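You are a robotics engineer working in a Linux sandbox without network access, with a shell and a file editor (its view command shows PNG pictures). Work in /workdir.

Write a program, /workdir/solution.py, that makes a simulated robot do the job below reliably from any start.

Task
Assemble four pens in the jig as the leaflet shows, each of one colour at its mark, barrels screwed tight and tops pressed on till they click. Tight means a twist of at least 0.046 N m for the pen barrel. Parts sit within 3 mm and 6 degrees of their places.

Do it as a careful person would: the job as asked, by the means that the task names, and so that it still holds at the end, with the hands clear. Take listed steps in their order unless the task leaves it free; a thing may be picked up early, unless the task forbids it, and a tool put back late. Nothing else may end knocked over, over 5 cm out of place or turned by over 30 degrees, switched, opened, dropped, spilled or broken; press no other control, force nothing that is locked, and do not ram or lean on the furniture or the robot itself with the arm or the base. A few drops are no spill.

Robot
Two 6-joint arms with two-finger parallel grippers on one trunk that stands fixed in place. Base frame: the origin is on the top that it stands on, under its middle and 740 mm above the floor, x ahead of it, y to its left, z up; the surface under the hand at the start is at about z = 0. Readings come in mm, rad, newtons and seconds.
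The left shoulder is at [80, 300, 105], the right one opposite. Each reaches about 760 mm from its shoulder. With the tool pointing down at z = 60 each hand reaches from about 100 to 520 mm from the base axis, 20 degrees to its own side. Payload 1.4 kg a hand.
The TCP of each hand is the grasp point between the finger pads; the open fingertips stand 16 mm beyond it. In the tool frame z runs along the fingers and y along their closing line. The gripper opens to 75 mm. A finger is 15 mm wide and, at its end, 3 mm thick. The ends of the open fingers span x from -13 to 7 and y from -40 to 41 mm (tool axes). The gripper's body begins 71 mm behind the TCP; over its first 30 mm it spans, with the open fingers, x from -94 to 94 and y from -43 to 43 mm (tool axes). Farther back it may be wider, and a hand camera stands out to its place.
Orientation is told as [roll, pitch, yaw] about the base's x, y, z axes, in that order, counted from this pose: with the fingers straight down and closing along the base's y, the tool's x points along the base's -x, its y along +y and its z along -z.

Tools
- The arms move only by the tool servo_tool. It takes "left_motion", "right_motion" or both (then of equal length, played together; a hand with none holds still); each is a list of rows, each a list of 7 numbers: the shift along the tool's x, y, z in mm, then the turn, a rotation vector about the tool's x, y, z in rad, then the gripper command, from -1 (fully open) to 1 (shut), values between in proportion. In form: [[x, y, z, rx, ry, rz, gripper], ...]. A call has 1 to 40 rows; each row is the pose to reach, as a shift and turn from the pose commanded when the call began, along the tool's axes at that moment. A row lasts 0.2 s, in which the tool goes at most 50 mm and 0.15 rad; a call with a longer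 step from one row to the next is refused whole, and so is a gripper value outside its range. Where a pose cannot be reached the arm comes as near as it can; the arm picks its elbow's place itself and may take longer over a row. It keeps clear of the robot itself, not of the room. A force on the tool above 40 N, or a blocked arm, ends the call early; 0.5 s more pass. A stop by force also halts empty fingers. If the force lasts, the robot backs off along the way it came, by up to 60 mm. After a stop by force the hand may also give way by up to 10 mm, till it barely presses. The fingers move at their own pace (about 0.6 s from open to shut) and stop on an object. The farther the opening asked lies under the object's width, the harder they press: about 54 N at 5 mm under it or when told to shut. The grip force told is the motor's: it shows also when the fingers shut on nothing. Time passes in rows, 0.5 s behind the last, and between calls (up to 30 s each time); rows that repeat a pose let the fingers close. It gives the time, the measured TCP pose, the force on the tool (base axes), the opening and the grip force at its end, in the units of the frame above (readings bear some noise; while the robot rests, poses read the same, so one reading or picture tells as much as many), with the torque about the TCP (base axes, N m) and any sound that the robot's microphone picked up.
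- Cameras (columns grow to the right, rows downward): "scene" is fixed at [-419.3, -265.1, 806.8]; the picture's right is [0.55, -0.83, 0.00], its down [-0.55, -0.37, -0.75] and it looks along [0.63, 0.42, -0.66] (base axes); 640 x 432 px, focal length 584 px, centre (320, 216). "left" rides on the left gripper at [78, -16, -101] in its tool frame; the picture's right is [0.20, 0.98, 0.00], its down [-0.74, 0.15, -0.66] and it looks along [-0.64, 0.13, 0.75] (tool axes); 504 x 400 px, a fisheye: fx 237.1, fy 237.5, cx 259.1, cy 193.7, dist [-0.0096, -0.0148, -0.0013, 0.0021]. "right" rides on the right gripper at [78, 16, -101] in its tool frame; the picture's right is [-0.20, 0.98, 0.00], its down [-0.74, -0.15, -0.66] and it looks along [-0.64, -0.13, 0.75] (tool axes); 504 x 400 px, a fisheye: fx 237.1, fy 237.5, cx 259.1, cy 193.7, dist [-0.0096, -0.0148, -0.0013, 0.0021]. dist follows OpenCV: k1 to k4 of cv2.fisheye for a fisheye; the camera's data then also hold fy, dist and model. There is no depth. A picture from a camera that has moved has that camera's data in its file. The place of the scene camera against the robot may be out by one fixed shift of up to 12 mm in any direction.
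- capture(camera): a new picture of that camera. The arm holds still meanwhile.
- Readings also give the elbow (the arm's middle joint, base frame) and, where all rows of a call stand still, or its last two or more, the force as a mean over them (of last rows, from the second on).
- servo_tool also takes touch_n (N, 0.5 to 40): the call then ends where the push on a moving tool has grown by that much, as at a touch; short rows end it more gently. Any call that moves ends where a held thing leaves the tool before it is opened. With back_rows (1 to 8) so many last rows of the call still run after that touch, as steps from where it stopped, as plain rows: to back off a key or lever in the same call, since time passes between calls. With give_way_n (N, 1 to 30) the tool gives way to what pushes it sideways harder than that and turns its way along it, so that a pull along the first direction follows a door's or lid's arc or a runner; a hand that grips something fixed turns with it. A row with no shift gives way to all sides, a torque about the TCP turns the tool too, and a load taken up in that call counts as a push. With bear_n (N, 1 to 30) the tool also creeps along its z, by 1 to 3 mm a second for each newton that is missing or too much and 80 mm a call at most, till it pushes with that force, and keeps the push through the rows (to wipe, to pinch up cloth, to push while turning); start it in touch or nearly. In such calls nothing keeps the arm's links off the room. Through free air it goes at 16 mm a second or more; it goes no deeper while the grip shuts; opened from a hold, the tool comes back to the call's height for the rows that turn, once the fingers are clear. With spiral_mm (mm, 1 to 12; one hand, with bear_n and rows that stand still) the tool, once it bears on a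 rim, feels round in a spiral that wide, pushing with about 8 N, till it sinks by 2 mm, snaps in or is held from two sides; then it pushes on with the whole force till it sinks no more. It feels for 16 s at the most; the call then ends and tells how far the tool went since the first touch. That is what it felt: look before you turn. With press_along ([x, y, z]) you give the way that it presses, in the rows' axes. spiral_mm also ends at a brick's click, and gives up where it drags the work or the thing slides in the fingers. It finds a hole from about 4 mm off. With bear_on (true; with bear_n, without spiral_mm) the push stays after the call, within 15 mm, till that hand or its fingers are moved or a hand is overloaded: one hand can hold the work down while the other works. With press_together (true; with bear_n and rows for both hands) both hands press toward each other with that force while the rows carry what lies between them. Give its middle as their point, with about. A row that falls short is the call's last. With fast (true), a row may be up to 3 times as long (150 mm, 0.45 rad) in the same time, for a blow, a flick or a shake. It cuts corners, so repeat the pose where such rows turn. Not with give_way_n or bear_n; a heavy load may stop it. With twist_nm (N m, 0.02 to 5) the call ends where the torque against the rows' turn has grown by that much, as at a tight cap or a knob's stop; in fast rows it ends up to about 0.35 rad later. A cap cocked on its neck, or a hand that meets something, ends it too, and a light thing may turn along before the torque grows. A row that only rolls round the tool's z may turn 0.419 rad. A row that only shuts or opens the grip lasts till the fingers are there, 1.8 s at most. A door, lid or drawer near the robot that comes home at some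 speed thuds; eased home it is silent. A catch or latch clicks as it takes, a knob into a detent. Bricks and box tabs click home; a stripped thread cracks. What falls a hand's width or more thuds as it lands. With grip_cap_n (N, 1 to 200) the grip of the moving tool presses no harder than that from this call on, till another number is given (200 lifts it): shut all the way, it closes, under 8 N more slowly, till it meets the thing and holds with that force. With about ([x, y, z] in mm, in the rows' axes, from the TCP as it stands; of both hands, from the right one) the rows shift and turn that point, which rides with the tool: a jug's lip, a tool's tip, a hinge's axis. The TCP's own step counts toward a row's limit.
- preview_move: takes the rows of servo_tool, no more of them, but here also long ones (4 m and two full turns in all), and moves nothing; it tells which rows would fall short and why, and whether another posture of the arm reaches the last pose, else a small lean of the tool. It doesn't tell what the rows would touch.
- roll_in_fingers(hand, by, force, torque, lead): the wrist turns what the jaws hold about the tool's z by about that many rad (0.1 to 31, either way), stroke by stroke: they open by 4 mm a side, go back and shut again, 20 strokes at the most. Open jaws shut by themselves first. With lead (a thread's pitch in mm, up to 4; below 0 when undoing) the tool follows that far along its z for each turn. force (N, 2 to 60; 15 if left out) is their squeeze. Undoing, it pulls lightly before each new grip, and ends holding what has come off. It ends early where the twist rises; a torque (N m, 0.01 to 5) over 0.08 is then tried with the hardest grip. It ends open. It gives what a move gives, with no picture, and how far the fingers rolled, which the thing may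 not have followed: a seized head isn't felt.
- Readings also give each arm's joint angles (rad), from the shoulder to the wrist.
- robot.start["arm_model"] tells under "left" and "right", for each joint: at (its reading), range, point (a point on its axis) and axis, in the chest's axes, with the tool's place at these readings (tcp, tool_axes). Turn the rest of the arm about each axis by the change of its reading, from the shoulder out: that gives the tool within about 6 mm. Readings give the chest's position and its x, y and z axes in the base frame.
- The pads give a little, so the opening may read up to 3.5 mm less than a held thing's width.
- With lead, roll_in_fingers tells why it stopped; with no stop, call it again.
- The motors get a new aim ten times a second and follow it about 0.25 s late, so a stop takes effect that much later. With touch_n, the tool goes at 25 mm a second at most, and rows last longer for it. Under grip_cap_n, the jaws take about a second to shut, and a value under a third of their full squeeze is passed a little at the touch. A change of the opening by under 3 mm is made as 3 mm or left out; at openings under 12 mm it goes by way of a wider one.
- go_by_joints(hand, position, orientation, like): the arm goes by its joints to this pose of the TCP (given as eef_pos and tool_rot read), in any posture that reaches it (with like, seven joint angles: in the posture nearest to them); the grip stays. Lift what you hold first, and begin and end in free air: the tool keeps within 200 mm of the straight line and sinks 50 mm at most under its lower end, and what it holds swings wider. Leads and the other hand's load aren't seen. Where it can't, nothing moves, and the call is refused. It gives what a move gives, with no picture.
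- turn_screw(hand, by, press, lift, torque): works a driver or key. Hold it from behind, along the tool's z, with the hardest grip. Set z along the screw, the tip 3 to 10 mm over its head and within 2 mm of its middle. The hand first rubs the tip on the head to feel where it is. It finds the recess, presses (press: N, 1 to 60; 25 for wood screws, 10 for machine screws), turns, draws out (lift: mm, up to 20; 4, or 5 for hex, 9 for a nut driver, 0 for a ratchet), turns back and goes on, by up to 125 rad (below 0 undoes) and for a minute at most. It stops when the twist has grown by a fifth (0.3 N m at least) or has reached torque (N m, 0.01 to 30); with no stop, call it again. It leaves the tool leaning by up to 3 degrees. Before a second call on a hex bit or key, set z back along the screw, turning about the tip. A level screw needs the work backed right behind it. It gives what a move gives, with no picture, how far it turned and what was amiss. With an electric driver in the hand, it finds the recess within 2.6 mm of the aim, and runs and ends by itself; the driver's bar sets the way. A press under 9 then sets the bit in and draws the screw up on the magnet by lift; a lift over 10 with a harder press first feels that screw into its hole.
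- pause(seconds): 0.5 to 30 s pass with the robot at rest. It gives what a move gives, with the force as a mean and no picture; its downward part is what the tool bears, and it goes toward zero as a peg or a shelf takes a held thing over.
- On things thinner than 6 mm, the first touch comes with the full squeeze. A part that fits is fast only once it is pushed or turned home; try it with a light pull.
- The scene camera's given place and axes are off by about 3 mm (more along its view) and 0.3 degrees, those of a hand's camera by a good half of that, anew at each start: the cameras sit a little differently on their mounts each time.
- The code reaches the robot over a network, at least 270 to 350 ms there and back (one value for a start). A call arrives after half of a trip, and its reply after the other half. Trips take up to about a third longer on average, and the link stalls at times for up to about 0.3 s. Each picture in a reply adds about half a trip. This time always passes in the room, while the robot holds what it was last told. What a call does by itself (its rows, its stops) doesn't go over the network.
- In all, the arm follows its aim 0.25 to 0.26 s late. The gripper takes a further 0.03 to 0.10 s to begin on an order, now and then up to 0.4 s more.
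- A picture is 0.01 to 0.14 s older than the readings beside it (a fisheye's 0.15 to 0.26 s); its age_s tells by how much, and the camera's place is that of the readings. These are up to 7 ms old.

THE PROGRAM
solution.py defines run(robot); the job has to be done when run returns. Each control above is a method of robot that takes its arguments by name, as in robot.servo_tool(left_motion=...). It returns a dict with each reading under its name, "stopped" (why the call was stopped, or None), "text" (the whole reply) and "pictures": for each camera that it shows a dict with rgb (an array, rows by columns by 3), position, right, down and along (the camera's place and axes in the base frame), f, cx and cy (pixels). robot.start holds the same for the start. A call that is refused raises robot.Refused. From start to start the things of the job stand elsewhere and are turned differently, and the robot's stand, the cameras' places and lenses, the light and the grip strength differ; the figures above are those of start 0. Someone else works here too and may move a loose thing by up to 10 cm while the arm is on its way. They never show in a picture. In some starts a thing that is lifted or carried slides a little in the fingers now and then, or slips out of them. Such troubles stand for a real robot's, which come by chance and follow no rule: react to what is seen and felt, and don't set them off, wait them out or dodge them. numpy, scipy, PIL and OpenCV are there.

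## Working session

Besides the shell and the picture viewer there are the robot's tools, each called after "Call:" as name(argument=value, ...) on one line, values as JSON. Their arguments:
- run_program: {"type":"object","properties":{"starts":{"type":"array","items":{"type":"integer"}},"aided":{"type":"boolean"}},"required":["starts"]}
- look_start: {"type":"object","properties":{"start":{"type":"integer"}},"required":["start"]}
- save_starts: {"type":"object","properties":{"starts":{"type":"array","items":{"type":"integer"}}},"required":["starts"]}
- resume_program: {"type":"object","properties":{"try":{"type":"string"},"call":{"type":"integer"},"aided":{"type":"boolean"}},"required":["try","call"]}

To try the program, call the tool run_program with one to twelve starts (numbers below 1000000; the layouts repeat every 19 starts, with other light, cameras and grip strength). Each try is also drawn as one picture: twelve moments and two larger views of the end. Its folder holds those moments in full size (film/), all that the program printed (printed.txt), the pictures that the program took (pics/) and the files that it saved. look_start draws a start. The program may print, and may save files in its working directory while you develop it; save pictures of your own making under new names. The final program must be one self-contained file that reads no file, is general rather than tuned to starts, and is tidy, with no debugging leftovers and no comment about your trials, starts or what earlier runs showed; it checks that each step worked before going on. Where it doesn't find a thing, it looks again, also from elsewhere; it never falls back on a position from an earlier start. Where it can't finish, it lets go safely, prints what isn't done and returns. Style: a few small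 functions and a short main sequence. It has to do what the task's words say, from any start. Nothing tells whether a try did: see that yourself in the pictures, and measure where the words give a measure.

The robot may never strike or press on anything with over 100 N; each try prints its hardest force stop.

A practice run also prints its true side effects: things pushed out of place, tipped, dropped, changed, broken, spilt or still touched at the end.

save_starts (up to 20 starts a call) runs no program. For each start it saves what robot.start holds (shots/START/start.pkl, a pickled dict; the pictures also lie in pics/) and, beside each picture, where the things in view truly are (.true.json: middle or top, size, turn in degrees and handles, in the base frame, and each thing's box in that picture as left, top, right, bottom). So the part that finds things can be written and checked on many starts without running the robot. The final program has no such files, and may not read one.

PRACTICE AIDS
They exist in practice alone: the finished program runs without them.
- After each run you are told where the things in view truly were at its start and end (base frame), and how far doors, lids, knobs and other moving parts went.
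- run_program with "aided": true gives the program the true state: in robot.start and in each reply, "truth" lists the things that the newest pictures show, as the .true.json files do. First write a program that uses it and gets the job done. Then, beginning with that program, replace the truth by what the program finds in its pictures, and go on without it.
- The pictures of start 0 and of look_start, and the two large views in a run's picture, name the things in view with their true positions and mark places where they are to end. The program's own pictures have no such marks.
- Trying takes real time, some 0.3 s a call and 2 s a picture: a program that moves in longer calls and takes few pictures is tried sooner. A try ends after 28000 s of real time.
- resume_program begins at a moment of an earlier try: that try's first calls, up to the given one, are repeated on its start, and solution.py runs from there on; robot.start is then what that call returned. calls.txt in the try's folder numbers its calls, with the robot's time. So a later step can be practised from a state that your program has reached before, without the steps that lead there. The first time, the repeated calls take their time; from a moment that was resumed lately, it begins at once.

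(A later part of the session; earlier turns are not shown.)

```bash
cd /workdir/dev; cat src/5_job.py; cat hook.py; cat build.py ed.py
```

```text
# ---------------------------------------------------------------- the job

# pinch, nose (the end that goes in first): heights on the part. width, squeeze: of the grasp.
# summit (of the pen so far), mouth (what the nose goes into), seat (the part's foot when in): heights over the table.
# entry: how far the nose is first eased in. symmetry: the turn after which the part fits again.
# headings: of the hand at the rack, turned inward; the best first.
Recipe = namedtuple("Recipe", "pinch nose width squeeze summit mouth seat entry symmetry headings")
RECIPES = {
    "grip": Recipe(42, 0, 12.5, 25, 34, 34, 4, 10, np.pi / 3, (0.6, 1.65, -0.45)),
    "refill": Recipe(86, 0, 4.7, 20, 64, 64, 18, 10, 0.01, (0.5, 0, 1, -0.5)),
    "barrel": Recipe(59, 0, 12.8, 25, 116, 64, 59, 4, 0.01, (0.7, 1.2, 0.2, 1.7)),
    "top": Recipe(40, 22, 12.0, 50, 126, 126, 96.5, 7, 2 * np.pi, (1.22, 1.57, 1.92)),
}
HOVER = 14  # of a part's foot over its pen, on arrival
AJAR = 36  # the fingers' opening round a part
SCREWED_SEAT = 56
TIGHT = 0.07  # N m more than a free turn takes; the task asks for 0.046


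def turned(pose, hold, heading, symmetry):
    """A part's pose, turned by whole symmetries till the hand that holds it points nearest to heading."""
    now = bearing(-(pose @ inv(hold))[:3, 0])
    return pose @ frame(turn=Z * symmetry * np.round(wrap(heading - now) / symmetry))


def on_axis(bench, colour, height):
    """An upright pose on a pen's axis, turned as the parts are to be. Only a refill's free end is a guide."""
    socket = bench.socket(colour)
    guide = [socket, *(part.pose for part in bench.pens[colour] if part.kind != "refill" or height > 90)][-1]
    return upright(apply(guide, Z * (height - guide[2, 3])), bearing(socket[:, 1]))


def carrying(bench, arm, part, height, hold=None):
    """The tool's pose that puts the held part's nose on its pen's axis at some height."""
    recipe, place = RECIPES[part.kind], on_axis(bench, part.colour, height)
    hold = arm.hold if hold is None else hold
    return turned(place, hold, arm.heading(place), recipe.symmetry) @ frame(-Z * recipe.nose) @ inv(hold)


def plan_grasps(bench, part):
    """Arms, each with a pose on the part from which it reaches the pen too; the nearest and least leaning first."""
    recipe, start = RECIPES[part.kind], upright(part.point(0), bearing(part.pose[:, 0]))
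    arms = [arm for arm in bench.arms if start[1, 3] * arm.outward > -CROSSING]
    plans = []
    for arm, (rank, inward) in itertools.product(arms, enumerate(recipe.headings)):
        heading = -arm.outward * inward
        for tilt in np.arange(0.1, 0.85, 0.04):
            hold = PINCH @ inv(attitude(heading * (part.kind == "top"), tilt)) @ frame(-Z * recipe.pinch)
            grasp = turned(start, hold, heading, recipe.symmetry) @ inv(hold)
            end = carrying(bench, arm, part, recipe.summit + recipe.nose + HOVER, hold)
            if min(map(arm.margin, (grasp, frame(35 * Z) @ grasp, end))) > 0.09 and bench.has_room(grasp, AJAR, part):
                far = max(norm(pose[:2, 3] - arm.pivots[0, :2]) for pose in (grasp, end))
                plans.append((tilt + 0.15 * rank + far / 500, arm, frame(-apply(start, Z * recipe.pinch)) @ grasp))
                break
    if not plans:
        raise Trouble("it is out of reach")
    return [plan[1:] for plan in sorted(plans, key=lambda plan: plan[0])]


def approach(bench, arm, part, grasp, pinch):
    """Brings the open fingers round a part. grasp is the tool's pose about the point to pinch."""
    def goal():
        return frame(part.point(pinch)) @ grasp

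    loose = [play_of([part], part.pose, (0.5, 0.5, 0), (0.01, 0.01, 0))] * (part not in bench.pens[part.colour])
    arm.opening = AJAR
    bench.go(arm, arm.raised(goal(), goal()[2, 3] + 35))
    for _ in range(7):
        bench.look([arm], part.colour, loose)
        if bench.support[part] < 5:
            raise Trouble("it is not where it was seen")
        if (abs(apply(inv(arm.pose), goal()[:3, 3])) < (1.8, 1.4, 2.0)).all():
            return
        arm.settle(arm.line(goal(), 12))
    raise Trouble("the hand does not come to rest at it")


def check_hold(arm, part):
    if abs(arm.width - RECIPES[part.kind].width) > 2:
        arm.held = None
        raise Trouble("it is not in the fingers")


def take(arm, part, force):
    arm.hold = inv(arm.pose) @ part.pose
    arm.hold[1, 3] -= apply(arm.hold, Z * RECIPES[part.kind].pinch)[1]
    arm.grip(0, force)
    check_hold(arm, part)


def let_go(arm):
    arm.grip(AJAR)
    arm.held = None
    arm.lift(30, 8)


def pick(bench, part, attempt):
    """Draws a part out of its rack, or out of a pen where it sits badly; returns the arm that holds it."""
    recipe, plans = RECIPES[part.kind], plan_grasps(bench, part)
    arm, grasp = plans[attempt % len(plans)]
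    approach(bench, arm, part, grasp, recipe.pinch)
    take(arm, part, recipe.squeeze)
    arm.held = part
    arm.lift(recipe.summit + HOVER - part.point(0)[2] if bench.at_pen(part) else 36, 6)
    check_hold(arm, part)
    return arm


def nose(arm, part):
    return apply(arm.pose @ arm.hold, Z * RECIPES[part.kind].nose)


def line_up(bench, arm, part, mouth):
    """Hovers the held part's nose just over what it goes into, at that height."""
    def miss():
        return norm((nose(arm, part) - on_axis(bench, part.colour, mouth)[:3, 3])[:2])

    for tries in range(6):
        for _ in range(3):
            arm.settle(arm.line(carrying(bench, arm, part, mouth + 6), 8))
            if miss() < 1.1:
                break
        check_hold(arm, part)
        bench.look([arm, bench.other(arm)], part.colour)
        if miss() < 1.4 + 0.3 * tries:
            return
    raise Trouble("the hand does not come to rest over its pen")


def lower(bench, arm, part, height, pace, **manner):
    """Lowers the nose along the pen's axis; returns by how much it stays too high."""
    arm.move(arm.line(carrying(bench, arm, part, height), pace), **manner)
    check_hold(arm, part)
    return nose(arm, part)[2] - height


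def wobble(bench, arm, part, height):
    """Lets the part's far end circle about its nose, which slips off the rim that it bears on."""
    pivot, pose = on_axis(bench, part.colour, height)[:3, 3], carrying(bench, arm, part, height)
    steps = np.arange(33)
    leans = 0.08 * np.interp(steps, (-1, 2, 24, 32), (0, 1, 1, 0)) * np.exp(1j * steps * np.pi / 5)
    arm.move(arm.through(frame(pivot, (lean.real, lean.imag, 0)) @ frame(-pivot) @ pose for lean in leans), rest=1)
    return lower(bench, arm, part, height, 1, rest=1)


def enter(bench, arm, part, mouth, depth):
    """Eases the nose into what lies at a height, and tells whether it went in."""
    line_up(bench, arm, part, mouth)
    return (lower(bench, arm, part, mouth - depth, 1.5) < depth - 5
            or wobble(bench, arm, part, mouth - depth) < max(depth - 5, 3))


def lead_in(bench, arm, part):
    """Brings a barrel down over the refill, or a top's clip down beside the barrel."""
    recipe = RECIPES[part.kind]
    if part.kind == "barrel":
        if not enter(bench, arm, part, recipe.summit, 10):
            raise Trouble("it does not go over the refill")
        lower(bench, arm, part, recipe.mouth + 14, 4)
    if part.kind == "top":
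        aside = frame(2 * -part.pose[:3, 1] * (1, 1, 0))
        arm.settle(arm.line(aside @ carrying(bench, arm, part, recipe.mouth + recipe.nose + 6)))
        arm.move(arm.line(aside @ carrying(bench, arm, part, recipe.mouth + 8), 3))


def slide_home(bench, arm, part):
    """Slides a part down to its seat, jiggling it; a grip is twisted till its hexagon takes."""
    recipe = RECIPES[part.kind]
    bottom = recipe.seat + recipe.nose
    if recipe.mouth > bottom + 24:
        lower(bench, arm, part, bottom + 14, 4)
    left = lower(bench, arm, part, bottom - 4, 1.5, shake=0.6, rest=6) - 4
    for angle in (0, 0.1, -0.1, 0.25, -0.25, 0.5, -0.5) if part.kind == "grip" else ():
        if left < 3:
            break
        pose = carrying(bench, arm, part, bottom - 4) @ arm.hold @ frame(turn=Z * angle) @ inv(arm.hold)
        arm.move(arm.line(pose, swing=0.03), shake=1, rest=10)
        left = nose(arm, part)[2] - bottom
    return click(arm) if part.kind == "top" else left < 4.5


def click(arm):
    """Presses a top harder and harder till it is heard to snap in."""
    posture = arm.joints
    for force in (14, 22, 28, 34, 38):
        arm.press(posture, force)
        if "snap" in arm.heard:
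            break
    arm.press(posture, 0)
    return "snap" in arm.heard


def check_seat(bench, arm, part):
    """Looks at a part that was let go in its pen. One that stands too high is noted as loose there."""
    recipe = RECIPES[part.kind]
    bench.seat(part, recipe.seat)
    bench.look([arm, bench.other(arm)], part.colour)
    match, rise = max((bench.match(part, frame(rise * Z) @ part.pose), rise) for rise in range(0, 24, 2))
    if part.kind != "top" and (match < 0.3 or rise > 0.7 * recipe.entry):
        bench.unseat(part, rise)
        raise Trouble("it does not sit right")


def insert(bench, arm, part):
    recipe = RECIPES[part.kind]
    arm.heard = ""
    bench.go(arm, carrying(bench, arm, part, recipe.summit + recipe.nose + HOVER))
    check_hold(arm, part)
    bench.stand_by(bench.other(arm), on_axis(bench, part.colour, recipe.summit))
    bench.look([arm, bench.other(arm)], part.colour)
    lead_in(bench, arm, part)
    for _ in range(3):
        if enter(bench, arm, part, recipe.mouth, recipe.entry) and slide_home(bench, arm, part):
            let_go(arm)
            return check_seat(bench, arm, part)
        lower(bench, arm, part, recipe.mouth + 7, 3)
    raise Trouble("it does not go in")


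def back_off(bench, part):
    """After trouble, draws a held part straight out of its pen."""
    recipe = RECIPES[part.kind]
    for arm in bench.arms:
        if arm.held is part:
            part.pose = arm.pose @ arm.hold
            if bench.at_pen(part):
                arm.lift(recipe.summit + HOVER - part.point(0)[2], 5)


def put_back(bench, arm, place):
    """Stands the held part in its rack again."""
    bench.go(arm, frame(40 * Z) @ place @ inv(arm.hold))
    for _ in range(2):
        bench.look([arm], arm.held.colour)
        arm.settle(arm.line(frame(36 * Z) @ place @ inv(arm.hold)))
    arm.move(arm.line(place @ inv(arm.hold), 1.5), shake=1, rest=8)
    arm.held.pose = place
    let_go(arm)


def add(bench, part):
    """Puts a part into its pen, trying again where a step fails."""
    place = part.pose
    for attempt in range(4):
        try:
            return insert(bench, bench.holder(part) or pick(bench, part, attempt), part)
        except Trouble as trouble:
            print(f"{part}: {trouble}")
            back_off(bench, part)
    if bench.holder(part):
        put_back(bench, bench.holder(part), place)
    raise Trouble("it is not in")


def screw(bench, barrel):
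    """Turns a barrel down in strokes, till the fingers slip on it at more than the twist that is asked."""
    socket = bench.socket(barrel.colour)

    def grasp(roll, height):
        return frame(apply(socket, Z * height)) @ attitude(arm.heading(socket) + roll, tilt) @ inv(PINCH)

    for tilt, arm in itertools.product(np.arange(0, 0.4, 0.04), bench.by_distance(socket)):
        if arm.margin(grasp(0, 109)) > 0.07:
            break
    bench.park(bench.other(arm))
    approach(bench, arm, barrel, attitude(arm.heading(socket), tilt) @ inv(PINCH), 50)
    twists, tight = [], False
    while not tight and len(twists) < 20:
        arm.roll(grasp(1.45, 109), 0.26, 32)
        twists.append(arm.roll(grasp(-1.45, 106), 0.2, 0, 28 if len(twists) < 7 else 38))
        tight = len(twists) >= 9 and min(twists[-2:]) - np.median(twists[:5]) > TIGHT
    arm.roll(grasp(0, 109), 0.26, AJAR)
    bench.seat(barrel, SCREWED_SEAT)
    if not tight:
        raise Trouble("it does not get tight")


def straighten(bench, top):
    """Sets a finished pen upright within the play of its socket."""
    place = apply(bench.socket(top.colour), Z * top.point(40)[2])
    for _ in range(4):
        if norm((top.point(40) - place)[:2]) < 1.5:
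            return
        arm, grasp = plan_grasps(bench, top)[0]
        approach(bench, arm, top, grasp, 40)
        take(arm, top, 15)
        for _ in range(4):
            arm.settle(arm.line(frame(place) @ grasp @ frame(apply(inv(grasp), 0 * Z) - apply(arm.hold, 40 * Z))))
            if norm((apply(arm.pose @ arm.hold, 40 * Z) - place)[:2]) < 0.7:
                break
        let_go(arm)
        bench.stand_by(bench.other(arm), top.pose)
        bench.look([arm, bench.other(arm)], top.colour)
    if norm((top.point(40) - place)[:2]) > 3:
        raise Trouble("its pen leans")


def cap(bench, top):
    add(bench, top)
    straighten(bench, top)


def assemble(bench, robot, undone):
    """The leaflet's steps, each for all four pens. A pen with a failed step is left out from there on."""
    for step, kind in (add, "grip"), (add, "refill"), (add, "barrel"), (screw, "barrel"), (cap, "top"):
        rack = bench.rows[kind][0].pose
        for colour in sorted(COLOURS, key=lambda colour: -norm((bench.socket(colour) - rack)[:2, 3])):
            if colour not in undone and not any(arm.held for arm in bench.arms):
                try:
                    step(bench, bench.part(kind, colour))
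                except (Trouble, robot.Refused) as trouble:
                    undone[colour] = f"{kind}: {trouble}"


def run(robot):
    bench, undone = Bench(robot), {}
    bench.survey()
    assemble(bench, robot, undone)
    for arm in bench.arms:
        arm.opening = OPEN
        bench.park(arm)
    print(undone)
import sys, pickle, copy, time, glob
np.set_printoptions(suppress=True, linewidth=200, precision=2)
LOG = []
_print = print
TRACE = open('trace.txt', 'w')
BRIEF = []
def print(*a, **k):
    _print(*a, file=TRACE, flush=True)
    t = ' '.join(map(str, a))
    if not t.startswith((' ', 'PICK', 'INSERT', 'SCREW', 'STRAIGHTEN', 'TIMES')) or t.startswith('   STOP'): BRIEF.append(f"{BASE[0] + len(CALLS)}:{t[:110]}")
CALLS = []
BASE = [0]
TIMES = {}
T0 = time.time()
def snap(bench, tag, views=None):
    views = views or bench.views
    LOG.append(dict(tag=tag, time=bench.arms[0].reply.get('time'), call=BASE[0] + len(CALLS),
        views=[dict(picture=v.picture, pose=v.pose.copy(), hand=v.hand.pose.copy(), width=v.width if hasattr(v,'width') else 75, side=v.arm.side, joints=v.joints, truth=getattr(v,'truth',None)) for v in views],
        bodies=[(k, b.kind, b.colour, b.pose.copy()) for k, row in bench.rows.items() for b in row],
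        pens={c: [p.kind for p in pen] for c, pen in bench.pens.items()}, wobbles={c: [(f.twists, f.amount.copy()) for f in fs] for c, fs in bench.wobbles.items()},
        arms=[dict({k: copy.deepcopy(v) for k, v in vars(a).items() if k not in ('robot', 'held', 'reply')}, held=str(a.held)) for a in bench.arms]))
def revive(robot, run, k):
    e = pickle.load(open(sorted(glob.glob(f'/workdir/runs/{run}*/log.pkl'))[-1], 'rb'))['log'][k]
    b = Bench.__new__(Bench); b.rows = {}; BASE[0] = e['call']
    for row, kind, c, p in e['bodies']:
        b.rows.setdefault(row, []).append(Body(kind, c, FIXTURES[row] if kind == 'fixture' else SHAPES[kind], p))
    b.pens = {c: [b.part(kind, c) for kind in pen] for c, pen in e['pens'].items()}
    b.wobbles = {}
    for c, fs in e['wobbles'].items():
        b.wobbles[c] = [Freedom(m, f[0].T) for m, f in zip((b.pens[c], b.pens[c][-1:]), fs)]
        for w, f in zip(b.wobbles[c], fs): w.amount = f[1]
    b.arms = []
    for d in e['arms']:
        a = Arm.__new__(Arm); vars(a).update(d); a.robot = robot; a.reply = {}
        a.held = next((x for x in b.bodies if str(x) == d['held']), None); b.arms.append(a)
    return b
class Spy:
    def __init__(s, robot): s.r = robot; s.start = robot.start; s.Refused = robot.Refused; s.last = None; s.t = robot.start.get('time', 0)
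    def __getattr__(s, name):
        def call(**kw):
            t = time.time()
            d = getattr(s.r, name)(**kw); s.last = d
            T = TIMES.setdefault(name, [0, 0., 0]); T[0] += 1; T[1] += time.time() - t; T[2] += len(kw.get('left_motion', kw.get('right_motion', [])))
            CALLS.append((name, kw, {k: v for k, v in d.items() if k != 'pictures'}))
            if d.get('stopped'): print('   STOP', name, d['stopped'])
            extra = [l for l in d.get('text', '').split('\n') if any(w in l.lower() for w in ('sound', 'heard', 'short', 'slip', 'left the'))]
            if extra: print('   TEXT', BASE[0] + len(CALLS), extra)
            return d
        return call
_view = Arm.view
def view_(s):
    v = _view(s); v.width = s.width; v.truth = s.robot.last.get('truth'); return v
Arm.view = view_
_centre = Bench.centre
def centre_(s, views):
    _centre(s, views); snap(s, 'survey', views)
    for k, row in s.rows.items():
        print(' ', k, row[0].pose[:2, 3], np.degrees(bearing(row[0].pose[:, 0])).round(1), [b.colour for b in row[1:]],
              np.degrees([bearing(b.pose[:, 0]) for b in row[1:]]) % 60 if k == 'grip' else '')
    for v in views: print(' ', v.arm.side, 1000 * (v.arm.inverse(v.hand.pose, v.joints) - v.joints))
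    for a in s.arms: print(' mount', (a.mount - a.nominal_mount)[:3, 3])
Bench.centre = centre_
def dump():
    print('TIMES', TIMES, 'total', time.time() - T0, 'cpu', time.process_time())
    _print('; '.join(BRIEF)[:600], '| real %.0f' % (time.time() - T0))
    pickle.dump(dict(log=LOG, calls=CALLS), open('log.pkl', 'wb'))

STATE = dict(part=None, step='')
def truth_of(bench, part):
    T = [t for v in bench.views for t in (v.truth or []) if part.kind in t['name']]
    if T:
        t = min(T, key=lambda t: norm(np.array(t['centre']) - part.point({'grip': 30, 'refill': 49, 'barrel': 35, 'top': 27}[part.kind]) + (11, -2, 0)))
        return t['centre'], t['yaw'], t['tilt'], t['foot_top_z']
_look = Bench.look
def look_(s, arms, *a, **k):
    r = _look(s, arms, *a, **k); part = STATE['part']; snap(s, f"{STATE['step']} {part}"); arm = arms[0]
    msg = f"  look {len(LOG) - 1} call {LOG[-1]['call']} sup {s.support.get(part, 0):.0f}/{sum(s.support.values()):.0f}"
    if arm.held is part and part:
        rc = RECIPES[part.kind]; m = on_axis(s, part.colour, rc.mouth)[:3, 3]
        msg += f" miss {nose(arm, part) - m} lean {part.pose[:2, 2]} hold {apply(inv(PINCH) @ arm.hold, Z * rc.pinch)} {arm.hold[:2, 2]} pen {(m - s.socket(part.colour)[:3, 3])[:2]} foot {part.point(0)[2]:.1f}"
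    elif part:
        msg += f" miss {apply(inv(arm.pose @ PINCH), part.point(RECIPES[part.kind].pinch))} foot {part.point(0)[2]:.1f} lean {part.pose[:2, 2]} off {(1000 * arm.offset).round()} sock {(part.point(40) - s.socket(part.colour)[:3, 3])[:2] if s.at_pen(part) else ''}"
    if part and truth_of(s, part): msg += f" TRUE {truth_of(s, part)}"
    print(msg); return r
Bench.look = look_
def trace(name, before=None, after=None, owner=None):
    f = getattr(owner, name) if owner else globals()[name]
    def g(*a, **k):
        if before: before(*a, **k)
        r = f(*a, **k)
        if after: after(r, *a, **k)
        return r
    if owner: setattr(owner, name, g)
    else: globals()[name] = g
def begin(step):
    def f(bench, *a, **k):
        part = next((x for x in a if isinstance(x, Body)), None) or bench.pens[a[0]][2]
        STATE.update(part=part, step=step); print(f"{step.upper()} {part} call {BASE[0] + len(CALLS)} robot {CALLS[-1][2].get('time') if CALLS else 0} real {time.time() - T0:.0f}", flush=True)
    return f
for name in ('pick', 'insert', 'screw', 'straighten'): trace(name, begin(name))
trace('wobble', after=lambda r, *a: print('  WOBBLE', r))
_match = Bench.match
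def match_(s, part, pose):
    r = _match(s, part, pose); MATCH.append(r)
    if len(MATCH) == 12: print('  match', np.array(MATCH)); MATCH.clear()
    return r
MATCH = []
Bench.match = match_
trace('plan_grasps', after=lambda R, *a: print('  plan', [(r[0].side, int(np.degrees(np.arccos(-r[1][2, 2]))), int(np.degrees(bearing(-r[1][:3, 0])))) for r in R]))
trace('lower', after=lambda r, bench, arm, part, height, *a, **k: print(f"  lower {height} left {r:.1f} off {(nose(arm, part) - on_axis(bench, part.colour, height)[:3, 3])[:2]} F {arm.reply[arm.side + '_wrist_force']} w {arm.width}"))
trace('settle', after=lambda r, arm, *a, **k: print('    settle', (arm.pose - arm.aimed_pose)[:3, 3], 1000 * (arm.joints - arm.aim)), owner=Arm)
trace('roll', after=lambda r, arm, pose, swing, opening, *a: print('    roll', opening, a, round(r, 3), (arm.pose - arm.aimed_pose)[:3, 3], (1000 * (arm.joints - arm.aim)).round(), arm.width, arm.reply[arm.side + '_gripper_force']), owner=Arm)
trace('press', after=lambda r, arm, q, F: print('    press', F, arm.reply[arm.side + '_wrist_force'], (1000 * (arm.joints - q)).round(), arm.heard), owner=Arm)
trace('grip', after=lambda r, arm, *a: print('    grip', a, arm.width, arm.reply[arm.side + '_gripper_force']), owner=Arm)
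def post_mortem(bench, part):
    r = bench.arms[0].robot
    for cam in ('scene', 'left', 'right'):
        d = r.capture(camera=cam)
        cv2.imwrite(f'trouble_{BASE[0] + len(CALLS)}_{cam}.png', d['pictures'][cam]['rgb'][..., ::-1])
        print('  truth', cam, [(t['name'], t['centre'], t['yaw'], t['tilt']) for t in d.get('truth') or [] if part.kind in t['name']])
    snap(bench, f'trouble {part}')
trace('back_off', post_mortem)
_run = run
def run(robot):
    try: _run(Spy(robot))
    except Exception as e:
        import traceback; traceback.print_exc(file=TRACE); print('CRASH', repr(e))
    finally: dump()
import sys,glob
src=''.join(open(f).read() for f in sorted(glob.glob('/workdir/dev/src/*.py')))
open('/workdir/dev/core.py','w').write(src)
extra=''.join('\n\n'+open('/workdir/dev/'+f).read() for f in sys.argv[1:])
open('/workdir/solution.py','w').write(src.rstrip('\n')+'\n'+extra)
def sub(f,a,b):
    f='/workdir/dev/src/'+f
    s=open(f).read();assert s.count(a)==1,(f,a,s.count(a));open(f,'w').write(s.replace(a,b))
def cut(f,a,b,new):
    f='/workdir/dev/src/'+f
    s=open(f).read();i=s.index(a);j=s.index(b,i) if b else len(s);open(f,'w').write(s[:i]+new+s[j:])
```

```bash
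cd /workdir/dev; cat dry.py; cat dbg.py; cat replay.py; cat /tmp/sv2.py; cat /tmp/sv3.py; cat /tmp/reach.py; ls ../runs | tail -30; cp -r src src_017
```

```text
"""Kinematic dry run: row limits, reach, rough clearances."""
import sys,pickle,collections
import core
from core import *
np.set_printoptions(suppress=True,linewidth=200,precision=1)
S=pickle.load(open('/workdir/shots/0/start.pkl','rb'))
class Dry:
    Refused=RuntimeError
    def __init__(s):
        s.start=S;s.r={k:v for k,v in S.items() if k!='pictures'};s.t=0;s.n=0;s.pics=0;s.near={}
    def servo_tool(s,**kw):
        side='left' if 'left_motion' in kw else 'right';rows=np.array(kw[side+'_motion']);arm=s.b.arms[side=='right'];k=3 if kw.get('fast') else 1
        assert len(rows)<=40
        prev=np.eye(4);q=arm.joints
        for r in rows:
            p=frame(r[:3],r[3:6]);d=inv(prev)@p;prev=p
            assert norm(d[:3,3])<=50*k and norm(turn_of(d))<=0.15*k,(norm(d[:3,3]),norm(turn_of(d)))
            P=arm.command@p;q=arm.inverse(P,q)
            m=min((q-arm.limits[0]).min(),(arm.limits[1]-q).min())
            s.note('limit',m*1000,side)
            s.note('hands',norm((P-s.b.other(arm).pose)[:3,3]),side)
            if not getattr(s,'pressing',0): s.clear(arm,P)
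        if getattr(s,'pressing',0): P=arm.pose;q=arm.joints
        s.t+=len(rows)*.2+.8;s.n+=1
        J=np.zeros(7);J[arm.used]=q
        part=s.part
        s.r.update({side+'_eef_pos':P[:3,3],side+'_tool_rot':Rotation.from_matrix((P@inv(FINGERS_DOWN))[:3,:3]).as_euler('xyz'),side+'_joint angles':J,
            side+'_grip_width':arm.opening or RECIPES[part.kind].width,'stopped':None,'text':'heard: snap'})
        return dict(s.r)
    def note(s,k,v,w):
        if v<s.near.get(k,(1e9,))[0]: s.near[k]=(round(float(v),1),w,str(s.part))
    def clear(s,arm,P):
        pts=[np.vstack([so.points,(so.points[:,None]+so.points[None]).reshape(-1,3)/2]) for so in hand_shape(arm.opening or 12)]
        pts=apply(P,np.vstack(pts+[[[78,0,-101],[94,20,-90],[94,-20,-90]]]))
        s.note('reachx',1000-(pts[:,0]-0.3*pts[:,2]).max()+s.dx,arm.side)
        if arm.held: pts=np.vstack([pts,apply(P@arm.hold,[[0,0,0],[0,0,20]])]) if min(norm((P@arm.hold)[:2,3]-x) for x in (s.src,s.b.socket(arm.held.colour)[:2,3]))>12 else pts
        for b in s.b.landmarks:
            if b is s.part or b.kind=='mark' or (b.colour==getattr(s.part,'colour',0) and b in s.b.pens[b.colour]): continue
            if norm((b.pose-P)[:2,3])>220: continue
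            L=apply(inv(b.pose),pts)
            for so in b.solids: s.note('gap '+b.kind+(str(len(b.solids)>1) if b.kind=='fixture' else ''),(L@so.planes[:,:3].T+so.planes[:,3]).max(1).min(),(arm.side,str(P[:3,3]),str(b.pose[:3,3]),bool(arm.held)))
def survey(b):
    R.b=b;R.part=None
    for x,y,z,h in VIEWPOINTS:
        for arm in b.arms: b.go(arm,frame((x,y*arm.outward,z))@attitude(h*arm.outward,0.2))
    R.t=0
    rng=np.random.default_rng(seed)
    for kind,x,y,a in (('grip',280,205,0),('refill',280,265,0),('barrel',280,-160,0),('top',280,-230,0),('mark',201.2,20,-np.pi/2)):
        b.rows[kind]=make_row(kind,frame((x+dx+11,y+dy,0),Z*a),list(COLOURS) if kind=='mark' else list(rng.permutation(COLOURS)))
    for g in b.rows['grip'][1:]: g.pose=g.pose@frame(turn=Z*rng.uniform(0,1.05))
def look(b,arms,*a,**k):
    R.pics+=len(arms);b.support=collections.defaultdict(lambda:50);b.views=[]
    for arm in arms:
        if arm.held: arm.held.pose=arm.pose@arm.hold
    return True
Bench.survey=survey;Bench.look=look
Bench.match=lambda b,part,pose:1-norm((pose-part.pose)[:3,3])/100
_r=Arm.roll
def roll(a,pose,swing,opening,force=200): _r(a,pose,swing,opening,force);return 0.2*(force==38)
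Arm.roll=roll
_s=core.straighten
def st(b,top):
    if top.colour in ('blue','black'):
        for p in b.pens[top.colour]: p.pose=frame((2,0,0))@p.pose
    return _s(b,top)
core.straighten=st
_lg=core.let_go
def lg(arm):
    if not arm.held:
        d=(arm.pose@arm.hold-R.part.pose)[:3,3];assert abs(d[2])<.1
        for p in R.b.pens[R.part.colour]: p.pose=frame(d)@p.pose
    _lg(arm)
core.let_go=lg
def wrapf(name,f):
    g=getattr(core,name)
    def h(*a,**k): f(*a,**k);return g(*a,**k)
    setattr(core,name,h)
def setp(b,p,*a): R.part=p;R.src=p.pose[:2,3].copy()
wrapf('pick',setp);wrapf('screw',setp)
_p=Arm.press
def press(a,*x): R.pressing=1;_p(a,*x);R.pressing=0
Arm.press=press
_l=core.lower
def lower(b,arm,part,h,*a,**k): return _l(b,arm,part,max(h,RECIPES[part.kind].seat+RECIPES[part.kind].nose),*a,**k)
core.lower=lower
_g=core.plan_grasps
def pg(b,p):
    A=_g(b,p);r=A[0];R.plans.append(f"{r[0].side[0]}{np.degrees(np.arccos(-r[1][2,2])):.0f}/{np.degrees(bearing(-r[1][:3,0])):.0f}");return A
core.plan_grasps=pg
L=((0,0),(50,-50),(-50,0),(50,100),(50,0),(0,50),(-50,50),(-50,-50),(0,100),(0,-100),(50,-100),(0,-50))
for seed in map(int,sys.argv[1:]):
    dx,dy=L[seed%12];R=Dry();R.dx=dx;R.plans=[]
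    try: core.run(R)
    except Exception as e:
        import traceback;traceback.print_exc()
    print((dx,dy),'time',round(R.t),'calls',R.n,'pics',R.pics,' '.join(R.plans));print('   ',R.near,flush=True)
from core import *
import pickle,time,glob
from sheet import sheet
np.set_printoptions(suppress=True,linewidth=200,precision=2)
class Fake:
    def __init__(s,start): s.start=start
def overlay(v,bodies,s=3,hand=True,targets=None):
    im=cv2.resize((255*(v.picture['rgb']/255.)**.75).astype('uint8'),None,fx=s,fy=s,interpolation=cv2.INTER_CUBIC)
    B=list(dict.fromkeys(list(bodies)+[v.hand]*hand))
    for b in B:
        for so in b.solids:
            V=apply(b.pose,so.points)
            P,_=silhouette(V,v.pose[:3,3],1.0)
            ok=v.visible(P,np.tile([id(b),id(so)],(len(P),1)),bodies)
            for p in (v.project(P[ok])+.5)*s-.5: cv2.circle(im,(int(round(p[0])),int(round(p[1]))),0,(255,255,0) if so.dark else (0,255,255),-1)
    return im[::-1,::-1]
def viewof(arm,pic):
    arm.robot.capture=lambda camera:{'pictures':{camera:pic}}
    return arm.view()
def loadlog(run):
    f=sorted(glob.glob(f'/workdir/runs/{run}*/log.pkl'))[-1];return pickle.load(open(f,'rb'))
def restore(e):
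    B=[Body(kind,c,FIXTURES[k] if kind=='fixture' else SHAPES[kind],p) for k,kind,c,p in e['bodies']]
    V=[View(v['picture'],v['pose'],Body('hand','black',hand_shape(v['width']),v['hand'])) for v in e['views']]
    return B,V
def show(run,ks,s=2,cols=2,crop=None,fn='/tmp/a.png',plain=False):
    L=loadlog(run)['log'] if isinstance(run,str) else run;ims=[];lab=[]
    for k in ks:
        e=L[k];B,V=restore(e)
        for v,d in zip(V,e['views']):
            im=overlay(v,[] if plain else B+([w.hand for w in V] if len(V)<3 else []),s,hand=not plain)
            if crop is not None:
                if callable(crop): c,w,h=crop(e,B,v,d)
                else: c,w,h=np.array(crop[:2]),crop[2],crop[3]
                im=cv2.getRectSubPix(np.ascontiguousarray(im),(int(w*s),int(h*s)),tuple(map(float,np.array(c)*s)))
            ims.append(im);lab.append(f"{k} {e['tag']} {d['side']}")
    sheet(ims,cols,fn,lab)
def around(name,height,w,h):
    def f(e,B,v,d):
        b=[b for b in B if str(b)==name][0];return np.array([503,399])-v.project(b.point(height)),w,h
    return f

def bench_of(e):
    b = Bench.__new__(Bench); b.rows = {}
    for row, kind, c, p in e['bodies']:
        b.rows.setdefault(row, []).append(Body(kind, c, FIXTURES[row] if kind == 'fixture' else SHAPES[kind], p.copy()))
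    b.pens = {c: [b.part(kind, c) for kind in pen] for c, pen in e['pens'].items()}
    b.wobbles = {}
    for c, fs in e['wobbles'].items():
        b.wobbles[c] = [Freedom(m, f[0].T) for m, f in zip((b.pens[c], b.pens[c][-1:]), fs)]
        for w, f in zip(b.wobbles[c], fs): w.amount = f[1].copy()
    b.arms = []
    import copy
    pics={v['side']:v['picture'] for v in e['views']}
    for d in e['arms']:
        a = Arm.__new__(Arm); vars(a).update(copy.deepcopy(d)); a.robot = Fake(None); a.reply = {}
        a.robot.capture=lambda camera:{'pictures':{camera:pics[camera]}}
        a.held = next((x for x in b.bodies if str(x) == d['held']), None); b.arms.append(a)
    b.eyes=[b.arms[v['side']=='right'] for v in e['views']]
    return b
from dbg import *
import json
def survey_views(run,n=None):
    """Views of a run's survey, rebuilt from its pictures and readings."""
    d=f'/workdir/runs/{run}';s=int(run.split('start')[1])
    f=f'/workdir/shots/{s}/start.pkl'
    start=pickle.load(open(f if glob.glob(f) else '/workdir/shots/0/start.pkl','rb'))
    C=pickle.load(open(d+'/log.pkl','rb'))['calls']
    if not glob.glob(f):
        for side in('left','right'):
            p=json.load(open(f'{d}/pics/000_{side}.json'));p['rgb']=cv2.imread(f'{d}/pics/000_{side}.png')[...,::-1].copy()
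    b=Bench(Fake(start));views=[];P=sorted(glob.glob(d+'/pics/*t.png'))[2:]
    for k,(name,kw,rep) in enumerate(C):
        if name=='servo_tool':
            side=[x for x in('left','right') if x+'_motion' in kw][0];b.arms[side=='right'].read(rep)
        elif name=='capture':
            side=kw['camera'];fn=P.pop(0);assert side in fn;p=json.load(open(fn[:-3]+'json'));p['rgb']=cv2.imread(fn)[...,::-1].copy()
            arm=b.arms[side=='right'];v=viewof(arm,p);views.append(v);arm.calibrate([w for w in views if w.arm is arm])
            if len(views)==n: break
    return b,views
import sys;sys.path.insert(0,'/workdir/dev')
from replay import *
import core
b,views=survey_views(sys.argv[1],6)
for k,v in enumerate(views):
    for kind in ROWS:
        for row in row_guesses(v,kind):
            if norm((row[0].pose - v.pose)[:2, 3]) < 300:
                sc=likeness(v,row)
                if sc>0.1: print(k,v.arm.side,kind,row[0].pose[:2,3],round(sc,2),[x.colour for x in row[1:]])
print(b.chart(views),{k:r[0].pose[:2,3] for k,r in b.rows.items()})
import sys;sys.path.insert(0,'/workdir/dev')
from dbg import *
import core
SH={0:(0,0),1:(0,0),7:(0,0),9:(0,0),11:(0,0),14:(0,0),18:(0,0),3:(-50,0),10:(-50,0),6:(50,100),12:(50,0),13:(0,50)}
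NOM={'mark':(201,20),'grip':(280,205),'refill':(280,265),'barrel':(280,-160),'top':(280,-230)}
for d in sys.argv[1:]:
    s=int(d.split('start')[1]);sh=np.array(SH.get(s%19,(50,-50)))
    try: e=pickle.load(open(d+'/log.pkl','rb'))['log'][0]
    except Exception as x: continue
    B,V=restore(e);right={k:[] for k in NOM};wrong={k:[0] for k in NOM};stray=[0]
    for v in V[:6]:
        for kind in ROWS:
            for row in row_guesses(v,kind):
                if norm((row[0].pose-v.pose)[:2,3])<300:
                    sc=likeness(v,row);p=row[0].pose[:2,3]-sh
                    near=min(NOM,key=lambda k:norm((p-NOM[k])/((3,1) if k!='mark' else (1,3))))
                    dist=norm((p-NOM[near])/((3,1) if near!='mark' else (1,3)))
                    if dist>33: stray.append(sc)
                    elif near==kind: right[kind].append(sc)
                    else: wrong[near].append(sc)
    print(d[-12:],' '.join(f"{k} {max(right[k],default=0):.2f}/{max(wrong[k]):.2f}" for k in NOM),f'stray {max(stray):.2f}',flush=True)
import sys;sys.path.insert(0,'/workdir/dev')
from dbg import *
L=loadlog('017_start29')['log'];b=bench_of(L[28]);part=b.part('refill','green');print(part.point(0))
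def terms(arm,pose):
    joints=arm.inverse(pose)-arm.offset;camera=(pose@arm.mount)[:3,3]
    foot=norm(camera-(*arm.pivots[0,:2],min(camera[2],arm.pivots[1,2])))-85
    t=np.r_[joints-arm.limits[0],arm.limits[1]-joints,joints[2]-STRETCHED,foot/150];return t.min(),t.argmin()
print(b.arms[0].limits,b.arms[0].pivots[:2])
def table(arm,part,heads,tilts):
    rc=RECIPES[part.kind];start=upright(part.point(0),bearing(part.pose[:,0]))
    for inward in heads:
        heading=-arm.outward*inward;s=f'{inward:5.2f}: '
        for tilt in tilts:
            hold=PINCH@inv(attitude(heading*(part.kind=='top'),tilt))@frame(-Z*rc.pinch)
            grasp=turned(start,hold,heading,rc.symmetry)@inv(hold)
            end=carrying(b,arm,part,rc.summit+rc.nose+HOVER,hold)
            m=[terms(arm,p) for p in (grasp,frame(35*Z)@grasp,end)];k=np.argmin([x[0] for x in m])
            s+=f"{m[k][0]:5.2f}({k},{m[k][1]:2d}){'' if b.has_room(grasp,AJAR,part) else 'X':1s} "
        print(s)
T=(-0.2,-0.1,0,0.1,0.2,0.3,0.5,0.7);print(T)
table(b.arms[0],part,(-1.5,-1,-0.5,0,0.5,1,1.5,2),T)
table(b.arms[1],part,(0.5,1,1.5),T)
b=bench_of(L[76]);part=b.part('top','blue');print(part.point(0))
table(b.arms[1],part,(1.22,1.57,1.92,-1.57),T)
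013_start2
013_start3
013_start6
014_start0
015_start1
015_start10
015_start12
015_start13
015_start2
015_start3
015_start4
015_start5
015_start6
015_start7
016_start0
016_start1
016_start12
016_start2
016_start4
016_start6
017_start13
017_start19
017_start21
017_start22
017_start25
017_start27
017_start28
017_start29
017_start31
017_start33
```

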